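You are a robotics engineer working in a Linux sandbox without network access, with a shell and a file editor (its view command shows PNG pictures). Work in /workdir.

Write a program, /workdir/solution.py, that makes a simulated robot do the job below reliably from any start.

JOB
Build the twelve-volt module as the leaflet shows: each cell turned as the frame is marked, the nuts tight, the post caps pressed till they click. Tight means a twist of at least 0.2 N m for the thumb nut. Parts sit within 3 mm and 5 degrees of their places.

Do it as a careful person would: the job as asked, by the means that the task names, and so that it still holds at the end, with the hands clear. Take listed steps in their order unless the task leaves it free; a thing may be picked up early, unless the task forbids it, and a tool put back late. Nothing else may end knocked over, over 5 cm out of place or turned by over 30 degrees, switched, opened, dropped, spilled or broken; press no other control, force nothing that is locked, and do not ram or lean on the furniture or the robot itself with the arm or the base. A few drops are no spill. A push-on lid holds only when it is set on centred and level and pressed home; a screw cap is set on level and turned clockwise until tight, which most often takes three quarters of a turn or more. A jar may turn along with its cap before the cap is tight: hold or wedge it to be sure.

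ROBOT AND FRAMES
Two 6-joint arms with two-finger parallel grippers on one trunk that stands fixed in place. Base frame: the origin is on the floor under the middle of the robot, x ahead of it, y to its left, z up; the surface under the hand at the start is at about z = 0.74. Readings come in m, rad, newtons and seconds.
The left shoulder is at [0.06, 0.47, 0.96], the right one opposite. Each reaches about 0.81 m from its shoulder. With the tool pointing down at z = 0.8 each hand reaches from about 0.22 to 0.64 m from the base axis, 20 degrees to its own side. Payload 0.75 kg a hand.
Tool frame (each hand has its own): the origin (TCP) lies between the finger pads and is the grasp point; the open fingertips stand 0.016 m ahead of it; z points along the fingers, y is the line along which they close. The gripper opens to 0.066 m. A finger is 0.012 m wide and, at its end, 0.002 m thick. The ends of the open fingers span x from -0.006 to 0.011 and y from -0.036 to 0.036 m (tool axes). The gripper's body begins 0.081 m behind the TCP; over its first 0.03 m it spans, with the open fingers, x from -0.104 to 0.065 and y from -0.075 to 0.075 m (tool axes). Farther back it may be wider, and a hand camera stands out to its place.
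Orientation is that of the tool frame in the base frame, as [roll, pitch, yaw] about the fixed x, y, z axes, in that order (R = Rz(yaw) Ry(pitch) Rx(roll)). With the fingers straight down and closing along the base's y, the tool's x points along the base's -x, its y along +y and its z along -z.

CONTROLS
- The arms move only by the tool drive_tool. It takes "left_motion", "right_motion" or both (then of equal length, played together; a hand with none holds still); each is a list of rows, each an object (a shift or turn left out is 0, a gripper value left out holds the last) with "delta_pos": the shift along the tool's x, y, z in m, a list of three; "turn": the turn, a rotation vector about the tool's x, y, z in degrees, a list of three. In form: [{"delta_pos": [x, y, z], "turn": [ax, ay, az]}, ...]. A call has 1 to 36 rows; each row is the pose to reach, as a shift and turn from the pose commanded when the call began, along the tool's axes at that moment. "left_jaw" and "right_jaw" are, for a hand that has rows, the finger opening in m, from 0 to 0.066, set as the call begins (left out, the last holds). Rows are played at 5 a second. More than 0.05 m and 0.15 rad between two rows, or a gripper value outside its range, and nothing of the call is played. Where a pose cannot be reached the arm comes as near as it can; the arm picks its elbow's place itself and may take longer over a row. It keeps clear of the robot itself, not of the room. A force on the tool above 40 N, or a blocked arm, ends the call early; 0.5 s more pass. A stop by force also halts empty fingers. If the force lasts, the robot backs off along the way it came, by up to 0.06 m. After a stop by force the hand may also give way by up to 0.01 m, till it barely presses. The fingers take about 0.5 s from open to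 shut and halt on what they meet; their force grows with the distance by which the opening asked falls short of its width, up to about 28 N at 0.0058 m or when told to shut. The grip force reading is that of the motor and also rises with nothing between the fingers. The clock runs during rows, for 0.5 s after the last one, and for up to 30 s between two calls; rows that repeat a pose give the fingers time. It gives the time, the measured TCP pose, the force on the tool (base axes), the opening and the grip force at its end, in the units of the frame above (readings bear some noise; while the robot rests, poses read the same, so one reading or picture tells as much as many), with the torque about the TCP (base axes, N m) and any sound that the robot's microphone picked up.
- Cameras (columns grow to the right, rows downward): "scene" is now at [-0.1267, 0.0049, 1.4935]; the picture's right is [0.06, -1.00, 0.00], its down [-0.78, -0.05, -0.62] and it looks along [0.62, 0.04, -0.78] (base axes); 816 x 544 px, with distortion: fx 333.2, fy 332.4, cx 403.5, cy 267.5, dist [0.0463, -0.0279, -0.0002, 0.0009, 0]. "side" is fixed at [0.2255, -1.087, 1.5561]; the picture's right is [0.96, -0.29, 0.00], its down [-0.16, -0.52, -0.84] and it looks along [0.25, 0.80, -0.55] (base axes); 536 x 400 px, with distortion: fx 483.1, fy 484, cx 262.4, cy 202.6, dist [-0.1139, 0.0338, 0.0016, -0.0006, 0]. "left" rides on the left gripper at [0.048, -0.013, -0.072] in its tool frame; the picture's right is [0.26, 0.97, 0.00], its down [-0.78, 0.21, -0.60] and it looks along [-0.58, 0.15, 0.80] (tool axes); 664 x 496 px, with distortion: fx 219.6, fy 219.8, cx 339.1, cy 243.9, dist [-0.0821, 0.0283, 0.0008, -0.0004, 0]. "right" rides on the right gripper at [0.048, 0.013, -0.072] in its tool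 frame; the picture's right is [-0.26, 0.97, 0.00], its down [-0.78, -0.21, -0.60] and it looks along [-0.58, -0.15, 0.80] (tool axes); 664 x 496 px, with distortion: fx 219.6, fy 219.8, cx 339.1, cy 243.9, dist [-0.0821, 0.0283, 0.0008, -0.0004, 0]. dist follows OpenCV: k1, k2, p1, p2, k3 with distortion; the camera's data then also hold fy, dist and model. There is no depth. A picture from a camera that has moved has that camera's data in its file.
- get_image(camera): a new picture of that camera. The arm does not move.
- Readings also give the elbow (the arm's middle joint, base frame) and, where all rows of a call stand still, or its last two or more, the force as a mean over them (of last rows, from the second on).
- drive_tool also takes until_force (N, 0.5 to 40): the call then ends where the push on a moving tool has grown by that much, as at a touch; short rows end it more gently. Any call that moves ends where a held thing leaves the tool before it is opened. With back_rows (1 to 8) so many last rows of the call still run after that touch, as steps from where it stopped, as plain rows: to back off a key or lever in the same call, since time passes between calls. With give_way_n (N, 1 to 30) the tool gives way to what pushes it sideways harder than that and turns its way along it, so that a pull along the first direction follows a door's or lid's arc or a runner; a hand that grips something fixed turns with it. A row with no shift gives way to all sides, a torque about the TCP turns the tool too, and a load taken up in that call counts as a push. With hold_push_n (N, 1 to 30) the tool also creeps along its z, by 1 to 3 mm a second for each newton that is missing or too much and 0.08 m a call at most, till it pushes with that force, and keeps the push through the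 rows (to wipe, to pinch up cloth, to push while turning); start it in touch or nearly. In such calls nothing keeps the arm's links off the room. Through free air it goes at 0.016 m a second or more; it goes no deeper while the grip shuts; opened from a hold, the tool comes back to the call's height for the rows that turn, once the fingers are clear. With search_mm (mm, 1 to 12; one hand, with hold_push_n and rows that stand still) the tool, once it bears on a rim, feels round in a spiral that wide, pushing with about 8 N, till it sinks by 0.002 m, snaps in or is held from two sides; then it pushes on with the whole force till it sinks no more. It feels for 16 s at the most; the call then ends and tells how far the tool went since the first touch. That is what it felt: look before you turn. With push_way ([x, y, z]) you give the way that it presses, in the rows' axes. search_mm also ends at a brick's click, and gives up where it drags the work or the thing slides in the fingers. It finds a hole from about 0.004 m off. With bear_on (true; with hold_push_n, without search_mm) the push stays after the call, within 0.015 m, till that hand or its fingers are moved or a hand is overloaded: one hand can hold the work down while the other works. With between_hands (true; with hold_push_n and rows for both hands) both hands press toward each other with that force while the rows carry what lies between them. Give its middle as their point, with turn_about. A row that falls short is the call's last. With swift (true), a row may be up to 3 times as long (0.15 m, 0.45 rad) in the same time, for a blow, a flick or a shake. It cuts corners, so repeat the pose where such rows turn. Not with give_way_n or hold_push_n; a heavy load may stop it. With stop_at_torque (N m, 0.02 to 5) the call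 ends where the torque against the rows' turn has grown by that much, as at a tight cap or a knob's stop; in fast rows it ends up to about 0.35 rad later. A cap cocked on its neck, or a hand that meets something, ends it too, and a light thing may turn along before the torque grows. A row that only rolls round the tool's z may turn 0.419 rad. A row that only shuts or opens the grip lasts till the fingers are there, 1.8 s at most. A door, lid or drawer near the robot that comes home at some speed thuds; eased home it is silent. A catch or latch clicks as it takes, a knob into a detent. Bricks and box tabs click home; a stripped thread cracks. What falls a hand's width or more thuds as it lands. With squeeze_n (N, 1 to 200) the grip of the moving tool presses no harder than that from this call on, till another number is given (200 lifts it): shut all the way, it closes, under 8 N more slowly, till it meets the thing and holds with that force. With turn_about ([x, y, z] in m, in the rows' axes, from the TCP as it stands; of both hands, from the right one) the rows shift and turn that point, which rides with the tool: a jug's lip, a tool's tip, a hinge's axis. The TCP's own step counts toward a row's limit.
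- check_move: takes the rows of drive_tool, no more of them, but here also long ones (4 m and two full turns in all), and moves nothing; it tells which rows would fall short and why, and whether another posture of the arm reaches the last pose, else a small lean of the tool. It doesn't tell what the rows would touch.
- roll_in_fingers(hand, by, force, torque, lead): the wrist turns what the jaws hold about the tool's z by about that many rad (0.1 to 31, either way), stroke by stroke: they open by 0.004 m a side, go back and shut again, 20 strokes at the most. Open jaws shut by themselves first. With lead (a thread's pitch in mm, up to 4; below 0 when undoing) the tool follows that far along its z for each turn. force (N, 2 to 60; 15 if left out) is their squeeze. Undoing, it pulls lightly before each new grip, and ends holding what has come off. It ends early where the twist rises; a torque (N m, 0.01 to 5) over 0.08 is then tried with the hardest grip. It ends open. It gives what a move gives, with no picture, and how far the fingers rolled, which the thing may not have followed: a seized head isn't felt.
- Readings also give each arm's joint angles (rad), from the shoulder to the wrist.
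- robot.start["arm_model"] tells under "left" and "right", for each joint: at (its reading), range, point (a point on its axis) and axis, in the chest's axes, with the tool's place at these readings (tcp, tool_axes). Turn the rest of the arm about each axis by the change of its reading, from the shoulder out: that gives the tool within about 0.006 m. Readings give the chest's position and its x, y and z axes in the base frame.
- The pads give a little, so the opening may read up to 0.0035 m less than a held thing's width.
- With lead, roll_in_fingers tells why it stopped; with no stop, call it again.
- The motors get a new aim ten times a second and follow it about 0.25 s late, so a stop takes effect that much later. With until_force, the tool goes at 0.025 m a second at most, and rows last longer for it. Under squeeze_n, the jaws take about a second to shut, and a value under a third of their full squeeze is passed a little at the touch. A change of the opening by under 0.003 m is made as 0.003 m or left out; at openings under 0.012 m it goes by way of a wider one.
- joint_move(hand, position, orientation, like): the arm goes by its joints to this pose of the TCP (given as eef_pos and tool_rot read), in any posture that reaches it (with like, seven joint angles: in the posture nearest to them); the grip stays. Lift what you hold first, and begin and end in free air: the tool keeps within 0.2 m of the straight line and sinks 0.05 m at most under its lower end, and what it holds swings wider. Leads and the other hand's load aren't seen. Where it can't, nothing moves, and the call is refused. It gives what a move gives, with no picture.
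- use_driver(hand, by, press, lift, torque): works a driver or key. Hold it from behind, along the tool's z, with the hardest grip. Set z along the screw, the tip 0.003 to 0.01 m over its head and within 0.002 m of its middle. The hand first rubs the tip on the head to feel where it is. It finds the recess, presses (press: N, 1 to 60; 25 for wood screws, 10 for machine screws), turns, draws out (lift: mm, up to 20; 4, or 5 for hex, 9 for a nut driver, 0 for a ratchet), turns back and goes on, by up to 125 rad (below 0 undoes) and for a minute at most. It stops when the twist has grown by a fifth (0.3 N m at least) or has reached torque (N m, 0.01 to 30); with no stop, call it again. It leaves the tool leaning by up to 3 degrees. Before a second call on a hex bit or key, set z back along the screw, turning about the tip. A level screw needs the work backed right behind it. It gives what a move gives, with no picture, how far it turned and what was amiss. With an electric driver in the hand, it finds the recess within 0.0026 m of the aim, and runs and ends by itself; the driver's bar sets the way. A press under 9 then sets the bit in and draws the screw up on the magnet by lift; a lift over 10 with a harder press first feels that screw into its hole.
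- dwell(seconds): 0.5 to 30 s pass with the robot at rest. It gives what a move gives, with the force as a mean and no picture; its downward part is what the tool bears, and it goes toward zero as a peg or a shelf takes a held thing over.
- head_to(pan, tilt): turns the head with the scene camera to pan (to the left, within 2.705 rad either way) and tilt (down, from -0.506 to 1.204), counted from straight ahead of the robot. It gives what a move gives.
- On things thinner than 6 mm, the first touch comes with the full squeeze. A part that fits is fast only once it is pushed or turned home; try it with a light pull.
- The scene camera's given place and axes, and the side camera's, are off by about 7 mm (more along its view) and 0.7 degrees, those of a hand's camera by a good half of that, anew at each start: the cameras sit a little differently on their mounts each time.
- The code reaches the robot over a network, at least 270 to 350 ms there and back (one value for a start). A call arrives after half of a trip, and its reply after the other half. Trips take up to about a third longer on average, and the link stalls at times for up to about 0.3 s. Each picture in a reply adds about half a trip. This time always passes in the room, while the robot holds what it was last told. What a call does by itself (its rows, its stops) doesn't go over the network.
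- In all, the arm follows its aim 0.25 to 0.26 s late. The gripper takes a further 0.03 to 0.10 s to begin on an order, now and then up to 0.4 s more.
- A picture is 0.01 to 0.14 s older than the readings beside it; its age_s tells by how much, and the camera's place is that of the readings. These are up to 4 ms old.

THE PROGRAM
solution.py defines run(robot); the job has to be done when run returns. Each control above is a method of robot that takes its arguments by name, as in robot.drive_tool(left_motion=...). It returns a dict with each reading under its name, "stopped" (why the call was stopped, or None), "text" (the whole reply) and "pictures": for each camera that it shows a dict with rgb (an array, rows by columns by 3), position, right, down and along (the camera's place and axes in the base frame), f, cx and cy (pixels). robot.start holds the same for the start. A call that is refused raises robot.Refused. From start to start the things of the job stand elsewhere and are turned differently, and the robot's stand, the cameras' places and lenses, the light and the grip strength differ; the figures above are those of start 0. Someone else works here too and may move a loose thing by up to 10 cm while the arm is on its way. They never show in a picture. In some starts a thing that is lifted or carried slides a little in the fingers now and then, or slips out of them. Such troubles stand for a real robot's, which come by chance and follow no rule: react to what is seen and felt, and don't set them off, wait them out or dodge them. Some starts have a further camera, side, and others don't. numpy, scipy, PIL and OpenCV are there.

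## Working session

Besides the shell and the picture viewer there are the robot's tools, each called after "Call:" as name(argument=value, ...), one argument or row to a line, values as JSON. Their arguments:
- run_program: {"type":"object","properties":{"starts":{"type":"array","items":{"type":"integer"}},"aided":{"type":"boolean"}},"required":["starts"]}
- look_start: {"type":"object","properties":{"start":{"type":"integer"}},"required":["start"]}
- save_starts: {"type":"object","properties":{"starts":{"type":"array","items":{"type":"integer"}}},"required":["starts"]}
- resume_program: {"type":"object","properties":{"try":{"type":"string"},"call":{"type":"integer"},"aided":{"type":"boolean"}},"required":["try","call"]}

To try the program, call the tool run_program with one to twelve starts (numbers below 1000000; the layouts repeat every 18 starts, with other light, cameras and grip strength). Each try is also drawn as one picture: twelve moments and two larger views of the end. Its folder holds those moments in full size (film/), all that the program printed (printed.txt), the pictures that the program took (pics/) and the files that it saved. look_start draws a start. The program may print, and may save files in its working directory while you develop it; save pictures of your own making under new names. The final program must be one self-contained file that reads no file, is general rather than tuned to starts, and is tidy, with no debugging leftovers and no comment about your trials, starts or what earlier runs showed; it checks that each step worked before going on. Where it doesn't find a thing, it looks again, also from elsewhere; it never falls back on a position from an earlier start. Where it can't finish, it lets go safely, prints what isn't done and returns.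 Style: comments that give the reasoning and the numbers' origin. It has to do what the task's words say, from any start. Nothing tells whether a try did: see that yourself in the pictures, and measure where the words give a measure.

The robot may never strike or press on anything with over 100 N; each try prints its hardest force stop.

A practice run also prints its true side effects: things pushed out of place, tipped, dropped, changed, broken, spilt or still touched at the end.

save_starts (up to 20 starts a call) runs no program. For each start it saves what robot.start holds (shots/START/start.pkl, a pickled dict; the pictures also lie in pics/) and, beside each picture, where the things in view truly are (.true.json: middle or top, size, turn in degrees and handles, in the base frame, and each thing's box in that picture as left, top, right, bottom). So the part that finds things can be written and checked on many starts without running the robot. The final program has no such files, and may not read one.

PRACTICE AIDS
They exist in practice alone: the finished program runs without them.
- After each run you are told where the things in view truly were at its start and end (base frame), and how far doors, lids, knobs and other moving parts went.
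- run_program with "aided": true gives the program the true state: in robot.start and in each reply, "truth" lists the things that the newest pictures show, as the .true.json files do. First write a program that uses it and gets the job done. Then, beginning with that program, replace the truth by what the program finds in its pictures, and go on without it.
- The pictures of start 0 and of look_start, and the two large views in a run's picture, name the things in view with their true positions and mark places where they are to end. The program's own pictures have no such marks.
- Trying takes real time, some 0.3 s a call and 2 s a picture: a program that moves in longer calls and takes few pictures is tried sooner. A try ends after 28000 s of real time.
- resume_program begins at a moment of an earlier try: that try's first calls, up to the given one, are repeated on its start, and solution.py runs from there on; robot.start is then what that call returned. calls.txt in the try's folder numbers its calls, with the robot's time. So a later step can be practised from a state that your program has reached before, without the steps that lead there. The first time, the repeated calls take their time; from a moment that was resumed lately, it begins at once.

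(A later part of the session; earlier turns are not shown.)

```bash
cd /workdir && ls -la . src dev runs && cat build.py && cat src/a_geometry.py src/b_shapes.py
```

```text
.:
total 48
drwxr-xr-x  8 agent agent 4096 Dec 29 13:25 .
drwxr-xr-x 22 root  root  4096 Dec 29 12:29 ..
-rw-r--r--  1 agent agent  414 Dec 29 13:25 build.py
drwxr-xr-x  2 agent agent 4096 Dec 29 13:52 dev
drwxr-xr-x  2 agent agent 4096 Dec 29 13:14 pics
drwxr-xr-x 17 agent agent 4096 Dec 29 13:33 runs
drwxr-xr-x 20 agent agent 4096 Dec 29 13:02 shots
-rw-r--r--  1 agent agent 4840 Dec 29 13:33 solution.py
drwxr-xr-x  2 agent agent 4096 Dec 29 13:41 src
drwxr-xr-x  3 agent agent 4096 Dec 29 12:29 start0
-rw-r--r--  1 agent agent 1081 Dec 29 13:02 summ.py

dev:
total 468
drwxr-xr-x 2 agent agent   4096 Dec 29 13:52 .
drwxr-xr-x 8 agent agent   4096 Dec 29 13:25 ..
-rw-r--r-- 1 agent agent    641 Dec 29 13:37 an1.py
-rw-r--r-- 1 agent agent   1008 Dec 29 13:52 an2.py
-rw-r--r-- 1 agent agent   2523 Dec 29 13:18 ba_cell.py
-rw-r--r-- 1 agent agent   1478 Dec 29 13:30 ba_finger.py
-rw-r--r-- 1 agent agent   2426 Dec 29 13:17 ba_frame.py
-rw-r--r-- 1 agent agent   2960 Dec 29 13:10 base0.py
-rw-r--r-- 1 agent agent   1880 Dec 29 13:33 exp1.py
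-rw-r--r-- 1 agent agent    992 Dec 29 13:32 finger.pkl
-rw-r--r-- 1 agent agent   1082 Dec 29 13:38 finger2.pkl
-rw-r--r-- 1 agent agent   3458 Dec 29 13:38 fit_finger.py
-rw-r--r-- 1 agent agent   2396 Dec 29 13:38 fit_finger2.py
-rw-r--r-- 1 agent agent 329598 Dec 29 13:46 he1.pkl
-rw-r--r-- 1 agent agent   1668 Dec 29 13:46 he1.py
-rw-r--r-- 1 agent agent    534 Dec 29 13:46 he2.py
-rw-r--r-- 1 agent agent   2089 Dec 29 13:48 he3.py
-rw-r--r-- 1 agent agent    551 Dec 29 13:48 he4.py
-rw-r--r-- 1 agent agent    893 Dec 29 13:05 kin0.py
-rw-r--r-- 1 agent agent  28872 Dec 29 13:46 lib.py
-rw-r--r-- 1 agent agent    337 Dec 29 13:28 logs.py
-rw-r--r-- 1 agent agent    665 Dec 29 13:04 mont.py
-rw-r--r-- 1 agent agent    764 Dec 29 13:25 t1.py
-rw-r--r-- 1 agent agent   1266 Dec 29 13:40 t2.py
-rw-r--r-- 1 agent agent   1044 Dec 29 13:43 t3.py
-rw-r--r-- 1 agent agent   2811 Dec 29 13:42 t4.py
-rw-r--r-- 1 agent agent   1914 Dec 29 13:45 tune.py
-rw-r--r-- 1 agent agent   1991 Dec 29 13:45 tune_frame.py
-rw-r--r-- 1 agent agent   2209 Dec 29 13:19 util.py
-rw-r--r-- 1 agent agent    854 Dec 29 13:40 viz.py

runs:
total 68
drwxr-xr-x 17 agent agent 4096 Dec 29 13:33 .
drwxr-xr-x  8 agent agent 4096 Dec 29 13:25 ..
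drwxr-xr-x  4 agent agent 4096 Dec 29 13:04 002_start0
drwxr-xr-x  4 agent agent 4096 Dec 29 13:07 003_start0
drwxr-xr-x  4 agent agent 4096 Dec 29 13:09 004_start0
drwxr-xr-x  4 agent agent 4096 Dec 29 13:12 005_start0
drwxr-xr-x  4 agent agent 4096 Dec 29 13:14 006_start0
drwxr-xr-x  4 agent agent 4096 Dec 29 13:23 007_start1
drwxr-xr-x  4 agent agent 4096 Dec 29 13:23 007_start13
drwxr-xr-x  4 agent agent 4096 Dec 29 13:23 007_start2
drwxr-xr-x  4 agent agent 4096 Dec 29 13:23 007_start3
drwxr-xr-x  4 agent agent 4096 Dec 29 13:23 007_start5
drwxr-xr-x  4 agent agent 4096 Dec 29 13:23 007_start8
drwxr-xr-x  4 agent agent 4096 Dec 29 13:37 008_start0
drwxr-xr-x  4 agent agent 4096 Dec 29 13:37 008_start1
drwxr-xr-x  4 agent agent 4096 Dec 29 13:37 008_start3
drwxr-xr-x  4 agent agent 4096 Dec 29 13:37 008_start5

src:
total 48
drwxr-xr-x 2 agent agent  4096 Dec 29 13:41 .
drwxr-xr-x 8 agent agent  4096 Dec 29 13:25 ..
-rw-r--r-- 1 agent agent  1633 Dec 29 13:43 a_geometry.py
-rw-r--r-- 1 agent agent 13598 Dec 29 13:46 b_shapes.py
-rw-r--r-- 1 agent agent  9179 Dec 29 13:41 c_view.py
-rw-r--r-- 1 agent agent  4462 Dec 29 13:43 d_search.py
import glob,sys,re
src=''.join(open(f).read() for f in sorted(glob.glob('/workdir/src/*.py')))
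open('/workdir/dev/lib.py','w').write(src)
if len(sys.argv)>1:
    extra=''.join(open(f).read() for f in sys.argv[1:] if f!='final')
    if sys.argv[1]=='final': src=''.join(l for l in src.splitlines(True) if '.debug' not in l and '# DEV' not in l)
    open('/workdir/solution.py','w').write((src+extra).rstrip()+'\n')
import functools
import itertools

import cv2
import numpy as np
from scipy import ndimage
from scipy.spatial import ConvexHull
from scipy.spatial.transform import Rotation

MM = 1e-3
DEG = np.pi / 180


# ------------------------------------------------------------------ poses (4 x 4 matrices)

def pose(R=np.eye(3), p=(0, 0, 0)):
    T = np.eye(4)
    T[:3, :3], T[:3, 3] = R, p
    return T


def inv(T):
    return pose(T[:3, :3].T, -T[:3, :3].T @ T[:3, 3])


def apply(T, points):
    return np.asarray(points, float) @ T[:3, :3].T + T[:3, 3]


def rot(vector):
    return Rotation.from_rotvec(vector).as_matrix()


def rotvec(R):
    return Rotation.from_matrix(R).as_rotvec()


def rot_y(a):
    c, s = np.cos(a), np.sin(a)
    return np.array([[c, 0, s], [0, 1, 0], [-s, 0, c]])


def rot_z(a):
    c, s = np.cos(a), np.sin(a)
    return np.array([[c, -s, 0], [s, c, 0], [0, 0, 1]])


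def upright(x, y, z, yaw=0.0):
    return pose(rot_z(yaw), (x, y, z))


def shifted(T, d):
    return pose(T[:3, :3], T[:3, 3] + d)


def yaw_of(T):
    return np.arctan2(T[1, 0] - T[0, 1], T[0, 0] + T[1, 1])


def tilt_of(T):
    return np.arccos(np.clip(T[2, 2], -1, 1))


def wrap(a, period=2 * np.pi):
    return (a + period / 2) % period - period / 2


def nudged(T, d):
    """T shifted by d[:3] and turned by d[3:] about its own origin, both along the outer axes."""
    return pose(rot(d[3:]) @ T[:3, :3], T[:3, 3] + d[:3])


def difference(A, B):
    """The six numbers d for which nudged(B, d) is A."""
    return np.r_[A[:3, 3] - B[:3, 3], rotvec(A[:3, :3] @ B[:3, :3].T)]


def norm(v):
    return np.linalg.norm(v, axis=-1)


# ------------------------------------------------------------------ the parts' shapes and colours

# RGB of a level face and of an upright face under the bench's light. The fits use only the
# direction of the step between two of them, so brightness and colour cast may differ.
COLOURS = {
    'mat': ((92, 158, 126), (70, 124, 98)),
    'blue': ((60, 125, 200), (36, 80, 135)),
    'lid': ((178, 177, 177), (130, 130, 132)),
    'red': ((205, 72, 60), (100, 38, 36)),
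    'black': ((66, 66, 68), (32, 34, 35)),
    'pad': ((180, 178, 178), (100, 96, 96)),
    'steel': ((135, 137, 138), (110, 112, 116)),
    'brass': ((135, 110, 55), (100, 68, 30)),
    'plate': ((154, 154, 157), (56, 62, 62)),
    'cream': ((232, 230, 226), (134, 132, 117)),
    'yellow': ((216, 188, 80), (180, 156, 66)),
    'label': ((205, 208, 212), (160, 166, 178)),
    'copper': ((175, 112, 70), (100, 68, 36)),
    'sleeve': ((236, 152, 86), (125, 66, 28)),
    'knob': ((120, 121, 126), (68, 68, 70)),
    'bore': ((22, 22, 22), (22, 22, 22)),
    'tray': ((232, 230, 228), (180, 178, 176)),
    'finger': ((42, 44, 44), (42, 44, 44)),
}
MATERIAL = {name: k for k, name in enumerate(COLOURS)}


def opponent(rgb):
    """Brightness, red - green and blue - yellow."""
    mix = np.float32([[1 / 3, .8, -.4], [1 / 3, -.8, -.4], [1 / 3, 0, .8]])
    return np.asarray(rgb, np.float32) @ mix


PALETTE = opponent(list(COLOURS.values()))


class Shape:
    """A part as tapered boxes and cones along its own z, with points on its visible edges.

    Sizes are given in mm. The origin is the middle of the face that the part stands on.
    """

    def __init__(self, spacing, key=None, period=2 * np.pi):
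        """key: a material and a point of it by which the part is spotted; period: of its yaw."""
        self.spacing, self.key, self.period = spacing * MM, key, period
        self.boxes, self.cones, self.flanks = [], [], []
        self.points, self.tangents = np.zeros((0, 3)), np.zeros((0, 3))
        self.low, self.high = np.full(3, np.inf), np.full(3, -np.inf)

    def line(self, a, b):
        n = int(max(1, round(norm(b - a) / self.spacing)))
        self.points = np.r_[self.points, a + np.outer((np.arange(n) + .5) / n, b - a)]
        self.tangents = np.r_[self.tangents, np.tile((b - a) / norm(b - a), (n, 1))]

    def circle(self, centre, r):
        n = int(max(10, 2 * np.pi * r / self.spacing))
        a = np.arange(n) * 2 * np.pi / n
        self.points = np.r_[self.points, centre + r * np.c_[np.cos(a), np.sin(a), 0 * a]]
        self.tangents = np.r_[self.tangents, np.c_[-np.sin(a), np.cos(a), 0 * a]]

    def grow(self, centre, half, z):
        self.low = np.minimum(self.low, np.r_[centre - half, z[0]])
        self.high = np.maximum(self.high, np.r_[centre + half, z[1]])

    def box(self, material, centre, half, z, taper=0.0, edges='t', holes=()):
        """taper: how much the half sizes shrink to the top; edges: top, bottom, upright."""
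        c, h, z, taper = (np.array(v, float) * MM for v in (centre, half, z, taper))
        slope = taper / (z[1] - z[0])
        normals = np.array([[1, 0, slope], [-1, 0, slope], [0, 1, slope], [0, -1, slope],
                            [0, 0, 1], [0, 0, -1]], float)
        offsets = np.r_[np.array([c[0], -c[0], c[1], -c[1]]) + np.repeat(h, 2) + slope * z[0],
                        z[1], -z[0]]
        holes = np.reshape(holes, (-1, 3)) * MM
        self.boxes.append((normals, offsets, MATERIAL[material], holes))
        signs = np.array([[1, 1], [-1, 1], [-1, -1], [1, -1]])
        foot = np.c_[c + signs * h, np.full(4, z[0])]
        top = np.c_[c + signs * (h - taper), np.full(4, z[1])]
        for k in range(4):
            for kind, a, b in (('t', top[k - 1], top[k]), ('b', foot[k - 1], foot[k]),
                               ('u', foot[k], top[k])):
                if kind in edges:
                    self.line(a, b)
        for x, y, r in holes:
            self.circle(np.array([x, y, z[1]]), r)
        self.grow(c, h, z)

    def hull(self, material, corners):
        faces = ConvexHull(corners).equations
        self.boxes.append((faces[:, :3], -faces[:, 3], MATERIAL[material], ()))
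        self.low = np.minimum(self.low, corners.min(0))
        self.high = np.maximum(self.high, corners.max(0))

    def cone(self, material, centre, radii, z, edges='tu'):
        c, r, z = (np.array(v, float) * MM for v in (centre, np.resize(radii, 2), z))
        self.cones.append((c, r, z, MATERIAL[material]))
        for kind, k in (('b', 0), ('t', 1)):
            if kind in edges:
                self.circle(np.r_[c, z[k]], r[k])
        if 'u' in edges:
            self.flanks.append((c, r[0], z))
        self.grow(c, r.max(), z)

    def outline(self, eye):
        """Edge points and their directions, with the cylinders' flanks as seen from eye."""
        points, tangents = [self.points], [self.tangents]
        for c, r, z in self.flanks:
            away = eye[:2] - c
            if norm(away) > 1.2 * r:
                n = int(max(2, (z[1] - z[0]) / self.spacing))
                heights = z[0] + (np.arange(n) + .5) / n * (z[1] - z[0])
                for side in (-1, 1):
                    a = np.arctan2(away[1], away[0]) + side * np.arccos(r / norm(away))
                    xy = c + r * np.array([np.cos(a), np.sin(a)])
                    points.append(np.c_[np.tile(xy, (n, 1)), heights])
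                    tangents.append(np.tile([0., 0., 1.], (n, 1)))
        return np.concatenate(points), np.concatenate(tangents)

    def cast(self, eye, rays):
        """For each unit ray from eye: distance to the part, material, and z of the normal."""
        reach = np.full(len(rays), np.inf)
        material, level = np.zeros(len(rays), int), np.ones(len(rays))
        middle = (self.low + self.high) / 2 - eye
        along = rays @ middle
        near = np.flatnonzero(middle @ middle - along * np.abs(along)
                              < norm(self.high - self.low) ** 2 / 4)
        d = rays[near].T + 1e-12

        def enter(t, hit, what, normal_z):
            hit = hit & (t > 0) & (t < reach[near])
            k = near[hit]
            reach[k], material[k], level[k] = t[hit], what, normal_z[hit]

        for normals, offsets, what, holes in self.boxes:
            rate = normals @ d
            t = (offsets - normals @ eye)[:, None] / rate
            t_in = np.where(rate < 0, t, -np.inf)
            face, first = t_in.argmax(0), t_in.max(0)
            hit = first < np.where(rate > 0, t, np.inf).min(0)
            for x, y, r in holes:
                hit &= np.hypot(eye[0] + first * d[0] - x, eye[1] + first * d[1] - y) > r
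            enter(first, hit, what, (normals[:, 2] / norm(normals))[face])
        for c, r, z, what in self.cones:
            o, slope = eye[:2] - c, (r[1] - r[0]) / (z[1] - z[0])
            r_eye = r[0] + slope * (eye[2] - z[0])
            a = d[0] ** 2 + d[1] ** 2 - (slope * d[2]) ** 2
            b = o @ d[:2] - r_eye * slope * d[2]
            disc = b * b - a * (o @ o - r_eye ** 2)
            t = (-b - np.sqrt(np.maximum(disc, 0))) / a
            height = eye[2] + t * d[2]
            enter(t, (disc > 0) & (height > z[0]) & (height < z[1]), what,
                  np.full(len(t), -slope / np.hypot(1, slope)))
            for k in (0, 1):
                t = (z[k] - eye[2]) / d[2]
                enter(t, np.hypot(o[0] + t * d[0], o[1] + t * d[1]) < r[k], what,
                      np.full(len(t), 2. * k - 1))
        return reach, material, level

    @functools.lru_cache(maxsize=None)
    def patches(self, azimuth, elevation):
        """(points, weight, material) well inside each colour seen from there; None: round it."""
        axes = rot_z(azimuth * DEG) @ rot_y((90 - elevation) * DEG)
        middle, half = (self.low + self.high) / 2, norm(self.high - self.low) / 2 + 8 * MM
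        ticks = np.arange(-half, half, self.spacing / 2)
        grid = middle + ticks[:, None, None] * axes[:, 0] + ticks[:, None] * axes[:, 1]
        eye = middle + 2 * axes[:, 2]
        rays = ((grid - eye) / norm(grid - eye)[..., None]).reshape(-1, 3)
        reach, material, _ = self.cast(eye, rays)
        labels = np.where(np.isfinite(reach), material, -1).reshape(grid.shape[:2])
        gap, nearest = ndimage.distance_transform_edt(labels < 0, return_indices=True)
        points = eye + rays * reach.reshape(labels.shape)[tuple(nearest)].reshape(-1, 1)
        regions = {what: ndimage.binary_erosion(labels == what) for what in set(material)}
        regions[None] = np.abs(gap * self.spacing / 2 - 5 * MM) <= self.spacing / 3
        groups = []
        for what, region in regions.items():
            k = np.flatnonzero(region)
            if len(k) >= 6:
                some = k[np.random.default_rng(0).permutation(len(k))[:int(8 + len(k) ** .5)]]
                groups.append((points[some], len(k) ** 0.3, what))
        return groups


# The sizes below are the parts' own, in mm, by triangulation from close views.
PITCH = 46 * MM             # from slot to slot, and between a link's holes
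SLOT_X = 7.45 * MM          # the slots' middle lies this far behind the plate's
FLOOR = 8 * MM              # the plate's thickness
WALL_TOP = 45 * MM
STUD_X = 32 * MM            # from a cell's middle to either terminal
LID_TOP, PAD_TOP, STUD_TOP, POST_TOP = 80.6 * MM, 85.8 * MM, 99.5 * MM, 107 * MM


def frame_shape():
    """x runs along the slots, away from the marked strip; y to the left, towards slot 1."""
    s = Shape(spacing=6, key=('yellow', (-61.6, 0, 8)))
    s.box('plate', (0, 0), (72.5, 114.5), (0, 8))
    s.box('yellow', (-61.3, 0), (9.45, 90), (8, 8.1))
    for k, y in enumerate((69, 23, -23, -69)):
        s.box('black' if k % 2 else 'red', (-61.05, y), (1.85, 7.5), (8.1, 8.2))
        if k % 2 == 0:
            s.box('red', (-61.05, y), (7.5, 1.85), (8.1, 8.2))
        s.box('plate', (7.45, y), (50.6, 17.3), (8, 8.1))
    for side in (-1, 1):
        s.box('cream', (7.45 + 52.1 * side, 0), (1.5, 89.5), (8, 41), edges='')
        s.box('cream', (7.45 + 53.75 * side, 0), (1.8, 91.9), (41, 43.45))
        s.box('cream', (7.45, 87.8 * side), (50.6, 1.5), (8, 41), edges='')
        s.box('cream', (7.45, 89.6 * side), (51.9, 2.3), (41, 43.45))
    for y in (-46, 0, 46):
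        s.box('cream', (7.45, y), (50.6, 5.7), (8, 41), edges='')
        s.box('cream', (7.45, y), (50.6, 4.45), (41, 43.55))
    return s


def cell_shape(post=None):
    """x runs from the black terminal to the red one; post names the end that has a post."""
    s = Shape(spacing=4, key=('red', (20, 0, 81.8)))
    s.box('blue', (0, 0), (48, 15), (0, 3), taper=-2, edges='b')
    s.box('blue', (0, 0), (50, 17), (3, 77), edges='u')
    s.box('blue', (0, 0), (50, 17), (77, 80), taper=2, edges='b')
    s.box('label', (0, 0), (38, 17.05), (28, 62), edges='')
    s.box('lid', (0, 0), (48, 15), (80, 80.6), edges='')
    for colour, x in (('red', 32), ('black', -32)):
        s.box(colour, (x, 0), (15.3, 14.2), (80.6, 81.8))
        s.box('pad', (x, 0), (8.7, 8.7), (81.8, 85.8))
        if colour == post:
            s.cone('brass', (x, 0), 6.5, (85.8, 105), edges='u')
            s.cone('brass', (x, 0), (6.5, 4.8), (105, 106.9), edges='')
            s.cone(colour, (x, 0), 4.8, (106.9, 107), edges='t')
        else:
            s.cone('steel', (x, 0), 2.6, (85.8, 99.5), edges='')
    return s


def link_shape():
    """y runs from hole to hole."""
    s = Shape(spacing=2.5, key=('sleeve', (0, 0, 14)), period=np.pi)
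    for side in (-1, 1):
        s.box('copper', (0, 20.5 * side), (9, 12.5), (0, 1.5), holes=[(0, 23 * side, 4)])
        s.box('sleeve', (0, 6.3 * side), (9.5, 1.7), (0, 11), edges='')
    s.box('sleeve', (0, 0), (9.5, 8), (11, 14))
    return s


def nut_shape():
    s = Shape(spacing=2, key=('knob', (-7, 0, 18)), period=0)
    s.cone('brass', (0, 0), 7, (0, 6), edges='')
    s.cone('knob', (0, 0), 11.8, (6, 17), edges='bu')
    s.cone('knob', (0, 0), (11.8, 10.8), (17, 18), edges='b')
    s.cone('bore', (0, 0), 3.3, (18, 18.05), edges='t')
    return s


def cap_shape(colour):
    s = Shape(spacing=2, key=(colour, (0, 0, 26)), period=0)
    s.cone(colour, (0, 0), 11, (0, 23), edges='bu')
    s.cone(colour, (0, 0), (11, 9), (23, 26), edges='tb')
    return s


# The finger on the tool's +y side with the jaws shut, as three convex pieces: the wedge, the
# round lobe under the camera and the root. Fitted to its outline in the hand cameras' pictures.
FINGER = [MM * np.array(corners, float) for corners in (
    [(9.5, 0, 16), (-.3, 0, 16.8), (9.5, 2.1, 16), (-.3, 2.1, 16.8), (22.5, 6.8, -50),
     (22.5, 31.1, -50), (-25.1, 6.9, -50), (-17.1, 31.1, -50), (-24, 7.4, -57.4), (0, 7.4, -57.4)],
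    [(17.9 + 10.3 * np.cos(a), y, -49 + 10.3 * np.sin(a))
     for a in np.arange(12) * 30 * DEG for y in (7.5, 26.6)],
    list(itertools.product((-18.1, 19.7), (7.8, 27.2), (-57.5, -85))))]


def finger_shape(side):
    s, wedge = Shape(spacing=1.5), FINGER[0] * [1, side, 1]
    s.hull('finger', wedge)
    # Only the front half of the long edges, which the lobe never hides.
    for a, b, share in ((0, 1, 1), (2, 3, 1), (1, 6, .7), (2, 5, .55), (0, 4, .55)):
        s.line(wedge[a], wedge[a] + share * (wedge[b] - wedge[a]))
    return s


SHAPES = {
    'finger -': finger_shape(-1), 'finger +': finger_shape(1),
    'frame': frame_shape(), 'link': link_shape(), 'nut': nut_shape(),
    'cell': cell_shape(), 'red-post cell': cell_shape('red'),
    'black-post cell': cell_shape('black'),
    'red cap': cap_shape('red'), 'black cap': cap_shape('black'),
}
```

```bash
cd /workdir && cat src/c_view.py src/d_search.py
```

```text
# ------------------------------------------------------------------ pictures

class View:
    """One picture, with the pose of its camera in whatever frame the caller works in."""

    def __init__(self, picture, camera=None):
        self.rgb = np.asarray(picture['rgb'])
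        self.size = np.array(self.rgb.shape[1::-1])
        self.focal = np.array([picture['f'], picture.get('fy', picture['f'])])
        self.centre = np.array([picture['cx'], picture['cy']])
        self.dist = np.array(picture.get('dist', np.zeros(5)), float)
        self.camera = told_pose(picture) if camera is None else camera
        self.colour = cv2.GaussianBlur(opponent(self.rgb), (0, 0), 0.6)
        self.hidden = np.zeros(self.rgb.shape[:2], np.uint8)
        self.codes = None

    @property
    def eye(self):
        return self.camera[:3, 3]

    def distort(self, xy):
        k1, k2, p1, p2, k3 = self.dist
        x, y = xy[..., 0], xy[..., 1]
        r = x * x + y * y
        g = 1 + r * (k1 + r * (k2 + r * k3))
        return np.stack([x * g + 2 * p1 * x * y + p2 * (r + 2 * x * x),
                         y * g + p1 * (r + 2 * y * y) + 2 * p2 * x * y], -1)

    def project(self, points):
        c = apply(inv(self.camera), points)
        xy = c[..., :2] / np.maximum(c[..., 2:], 1e-4)
        # The lens model holds only within the picture; farther out it goes on straight.
        excess = np.maximum(norm(xy)[..., None] / 2.2, 1)
        return self.distort(xy / excess) * np.minimum(excess, 20) * self.focal + self.centre

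    def rays(self, uv):
        want = (np.asarray(uv, float) - self.centre) / self.focal
        xy = want.copy()
        for _ in range(10):
            xy += 0.8 * (want - self.distort(xy))
        d = np.concatenate([xy, np.ones_like(xy[..., :1])], -1) @ self.camera[:3, :3].T
        return d / norm(d)[..., None]

    def on_plane(self, uv, z):
        d = self.rays(uv)
        return self.eye + d * ((z - self.eye[2]) / d[..., 2])[..., None]

    def shows(self, uv):
        """Which of these pixels lie in the picture and beside the fingers."""
        k = np.clip(np.round(uv), 0, self.size - 1).astype(int)
        inside = ((uv > 2) & (uv < self.size - 3)).all(-1)
        return inside & (self.hidden[k[..., 1], k[..., 0]] == 0)

    def hide_fingers(self, tool, width, margin=2):
        """Marks the pixels that the fingers cover, with a margin in pixels."""
        self.hidden[:] = 0
        for side, corners in itertools.product((-1, 1), FINGER):
            c = apply(inv(self.camera) @ tool, (corners + [0, width / 2, 0]) * [1, side, 1])
            c[:, 2] = np.maximum(c[:, 2], 2 * MM)
            rim = c[ConvexHull(c[:, :2] / c[:, 2:]).vertices]
            rim = np.linspace(rim, np.roll(rim, -1, 0), 12, axis=1).reshape(-1, 3)
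            uv = self.project(apply(self.camera, rim))
            cv2.fillPoly(self.hidden, [np.int32(np.round(uv))], 1)
        self.hidden = cv2.dilate(self.hidden, np.ones((2 * margin + 1,) * 2, np.uint8))

    def sample(self, uv):
        uv = np.float32(uv)
        return cv2.remap(self.colour, uv[..., 0], uv[..., 1], cv2.INTER_LINEAR,
                         borderMode=cv2.BORDER_REPLICATE)


def told_pose(picture):
    axes = np.c_[picture['right'], picture['down'], picture['along']]
    return pose(Rotation.from_matrix(axes).as_matrix(), picture['position'])


def cast(bodies, eye, rays, floor='mat'):
    """Nearest hit among (shape, pose) pairs: distance, material, expected colour and index."""
    reach, which = np.full(len(rays), np.inf), np.full(len(rays), -1)
    material, level = np.full(len(rays), MATERIAL[floor]), np.ones(len(rays))
    for k, (shape, T) in enumerate(bodies):
        t, m, z = shape.cast(apply(inv(T), eye), rays @ T[:3, :3])
        hit = t < reach
        reach[hit], material[hit], level[hit], which[hit] = t[hit], m[hit], z[hit], k
    level = np.clip(level, 0, 1)[:, None]
    return reach, material, PALETTE[material, 0] * level + PALETTE[material, 1] * (1 - level), which


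class Fit:
    """A fitted pose with its 6 x 6 covariance, and how well the picture bears it out."""

    def __init__(self, T, covariance=np.eye(6), support=0.0, count=0):
        self.T, self.covariance, self.support, self.count = T, covariance, support, count


HALF_PROFILE = 4            # pixels to either side of an edge that are compared


def edge_profiles(view, own, others, floor):
    """The visible edge points of the bodies own, and the colour steps expected across each."""
    points, tangents = [], []
    for shape, T in own:
        p, t = shape.outline(apply(inv(T), view.eye))
        points.append(apply(T, p))
        tangents.append(t @ T[:3, :3].T)
    points, tangents = np.concatenate(points), np.concatenate(tangents)
    uv = view.project(points)
    run = view.project(points + MM * tangents) - uv
    across = run[:, ::-1] * [1, -1] / (norm(run)[:, None] + 1e-9)
    distance = norm(points - view.eye)
    keep = view.shows(uv + 3 * across) & view.shows(uv - 3 * across) & (norm(run) > 1e-2)
    first = cast(own + others, view.eye, (points - view.eye) / distance[:, None])[0]
    keep &= first > distance - 0.8 * MM
    points, uv, across = points[keep], uv[keep], across[keep]
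    steps = np.arange(-HALF_PROFILE, HALF_PROFILE) + .5
    rays = view.rays(uv[:, None] + steps[:, None] * across[:, None]).reshape(-1, 3)
    colour = cast(own + others, view.eye, rays, floor)[2].reshape(len(uv), len(steps), 3)
    slope = np.diff(colour, axis=1)
    keep = norm(slope[:, HALF_PROFILE - 1]) > 18
    # Spread each step as the lens does, and trust the edge itself more than its neighbours.
    k = np.arange(1 - HALF_PROFILE, HALF_PROFILE)
    spread = np.exp(-.5 * (k[:, None] - k) ** 2) * np.exp(-.5 * (k / 2.5) ** 2)
    slope = np.einsum('ij,njc->nic', spread, slope[keep])
    return points[keep], uv[keep], across[keep], slope / norm(slope.reshape(-1, 3 * len(k)))[:, None, None]


def edge_matches(view, uv, across, slope, span):
    """For each edge point, strength and likeness of the picture's step at shifts up to span."""
    steps = np.arange(-HALF_PROFILE - span, HALF_PROFILE + span) + .5
    seen = np.diff(view.sample(uv[:, None] + steps[:, None] * across[:, None]), axis=1)
    windows = np.lib.stride_tricks.sliding_window_view(seen, slope.shape[1], axis=1)
    strength = np.einsum('nsck,nkc->ns', windows, slope)
    # The 6 is the level of the cameras' grain: fainter steps count for little.
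    likeness = strength / np.sqrt((windows ** 2).sum((2, 3)) + 6 ** 2)
    free = view.shows(uv[:, None] + np.arange(-span, span + 1)[:, None] * across[:, None])
    return strength, np.where(free, likeness, 0)


def refine(view, T, parts, spread, others=(), floor='mat', spans=(6, 3, 2), prior=None):
    """Fits the pose T of parts [(shape, pose on T)] to the edges in the picture.

    spread holds the standard deviations of the prior pose (T unless given), in the order of
    difference(), or is its covariance. others are bodies that hide them or lie behind them.
    """
    prior = T if prior is None else prior
    spread = np.asarray(spread, float)
    belief = np.linalg.inv(spread) if spread.ndim == 2 else np.diag(spread ** -2)
    fit = Fit(T, np.linalg.inv(belief))
    for span in spans:
        own = [(shape, T @ local) for shape, local in parts]
        points, uv, across, slope = edge_profiles(view, own, list(others), floor)
        if len(points) < 8:
            return Fit(T, np.linalg.inv(belief))
        strength, likeness = edge_matches(view, uv, across, slope, span + 1)
        # Every peak along the search line is a candidate for the edge.
        before, here, after = strength[:, :-2], strength[:, 1:-1], strength[:, 2:]
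        merit = np.where((here >= before) & (here > after), np.clip(likeness[:, 1:-1], 0, 1) ** 3, 0)
        curve = np.minimum(before - 2 * here + after, -1e-6)
        places = np.arange(-span, span + 1) + np.clip((before - after) / (2 * curve), -.5, .5)
        arm = points - T[:3, 3]
        moves = [np.tile(a, (len(arm), 1)) for a in np.eye(3)] + [np.cross(a, arm) for a in np.eye(3)]
        J = np.stack([((view.project(points + 1e-5 * m) - uv) * across).sum(1) for m in moves], 1) / 1e-5
        off, step = difference(T, prior), np.zeros(6)
        # Neighbouring points share their errors, so all together count as some 40 of 0.5 px.
        worth = min(1, 40 / len(points)) / 0.5 ** 2
        for width in np.geomspace(max(span / 1.5, 1), max(span / 5, .7), 6):
            share = merit * np.exp(-.5 * ((places - (J @ step)[:, None]) / width) ** 2)
            total = share.sum(1)
            weight = total / (total + 0.08)
            aim = (share * places).sum(1) / (total + 1e-9)
            known = worth * (J.T * weight) @ J + belief
            step = np.linalg.solve(known, worth * (J.T * weight) @ aim - belief @ off)
        T = nudged(T, step)
        close = (merit * (np.abs(places - (J @ step)[:, None]) < 1.3)).max(1) > 0.5 ** 3
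        fit = Fit(T, np.linalg.inv(known), close.mean(), len(points))
        fit.debug = (uv + across * (J @ step)[:, None], close, uv + across * aim[:, None], points, across, weight)
    return fit


# ------------------------------------------------------------------ spotting parts by colour

def tones(rgb):
    """Log brightness and two shares of colour, which shadows leave nearly alone."""
    o = opponent(rgb)
    level = o[..., :1] + 15
    return np.concatenate([np.log(level), o[..., 1:] / level], -1)


def colour_table():
    """For each material and each colour (5 bits a channel): how well they agree, 0 to 1."""
    seen = tones(np.indices((32, 32, 32)).reshape(3, -1).T * 8 + 4)
    table = []
    for top, side in tones(list(COLOURS.values())):
        shade = np.clip(seen[:, 0], min(top[0], side[0]), max(top[0], side[0]))
        hue = (top[1:] + side[1:]) / 2
        strength = norm(hue)
        off = seen[:, 1:] - hue
        # Blur and glare wash a colour out, so its strength varies more than its hue.
        along = off @ hue / max(strength, 1e-6)
        miss = (((seen[:, 0] - shade) / .25) ** 2 + (along / (.09 + .25 * strength)) ** 2
                + ((off ** 2).sum(1) - along ** 2) / (.09 + .08 * strength) ** 2)
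        table.append(np.exp(-.5 * miss))
    return np.float32(table)


AGREEMENT = colour_table()


def colour_codes(view):
    """Each pixel's place in AGREEMENT, after the mat has set brightness and colour cast."""
    if view.codes is None:
        sparse = view.rgb[::5, ::5].reshape(-1, 3)
        _, red, blue = tones(sparse).T
        mat = sparse[(red < -.2) & (red > -.8) & (np.abs(blue) < .2)]
        gain = (85, 148, 118) / np.median(mat, 0) if len(mat) > 200 else 1
        level = np.minimum(view.rgb * np.float32(gain / 8), 31).astype(np.int32)
        view.codes = level[..., 0] << 10 | level[..., 1] << 5 | level[..., 2]
    return view.codes


def resemblance(view, shape, R, places, floor='mat'):
    """For each place: how well the colours there agree with the part, turned by R, 0 to 1."""
    codes, scores = colour_codes(view), np.zeros(len(places))
    x, y, z = ((view.eye - places) @ R - (shape.low + shape.high) / 2).T
    aspects = np.c_[np.round(np.arctan2(y, x) / DEG / 20) * 20,
                    np.round(np.arctan2(z, np.hypot(x, y)) / DEG / 15) * 15]
    for aspect in np.unique(aspects, axis=0):
        these = (aspects == aspect).all(1)
        total = weights = 0
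        for points, weight, what in shape.patches(*aspect):
            uv = view.project(places[these, None] + points @ R.T)
            k = np.clip(np.round(uv), 0, view.size - 1).astype(int)
            agree = AGREEMENT[MATERIAL[floor] if what is None else what, codes[k[..., 1], k[..., 0]]]
            # A point that can't be seen counts neither for the part nor much against it. The
            # mean is geometric, so that every colour has to be there, the small ones too.
            total += weight * np.log(np.where(view.shows(uv), agree, 0.3).mean(1) + 0.02)
            weights += weight
        scores[these] = np.exp(total / weights) - 0.02
    return scores


def spot(view, shape, near, radius, yaw=0.0, swing=np.pi, count=3, floor='mat'):
    """The likeliest (score, pose) of the part, standing as high as near and within radius."""
    material, point = MATERIAL[shape.key[0]], np.array(shape.key[1]) * MM
    v, u = np.nonzero((AGREEMENT[material, colour_codes(view)] > 0.3) & (view.hidden == 0))
    seeds = view.on_plane(np.c_[u, v], near[2] + point[2])
    seeds = seeds[(norm(seeds[:, :2] - near[:2]) < radius + norm(point[:2])) & on_bench(seeds)]
    seeds = seeds[np.unique(np.round(seeds[:, :2] / (0.7 * shape.spacing)), axis=0, return_index=True)[1]]
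    step = max(6 * DEG, 2 * shape.spacing / (shape.high - shape.low).max())
    reach = int(min(swing, shape.period / 2) / step + 0.5)
    found = []
    for angle in yaw + step * np.arange(-reach, reach + 1):
        R = rot_z(angle)
        places = seeds - R @ point
        places = places[norm(places[:, :2] - near[:2]) < radius]
        found.append(np.c_[resemblance(view, shape, R, places, floor), places, np.full(len(places), angle)])
    found, best = np.concatenate(found), []
    while len(found) and len(best) < count:
        score, *place = found[found[:, 0].argmax()]
        best.append((score, upright(*place)))
        found = found[norm(found[:, 1:3] - place[:2]) > 0.8 * (shape.high - shape.low)[:2].min()]
    return best


def on_bench(points):
    """Within the stretch of bench that the arms can work on."""
    return (points[..., 0] > 0.2) & (points[..., 0] < 0.9) & (np.abs(points[..., 1]) < 0.75)
```

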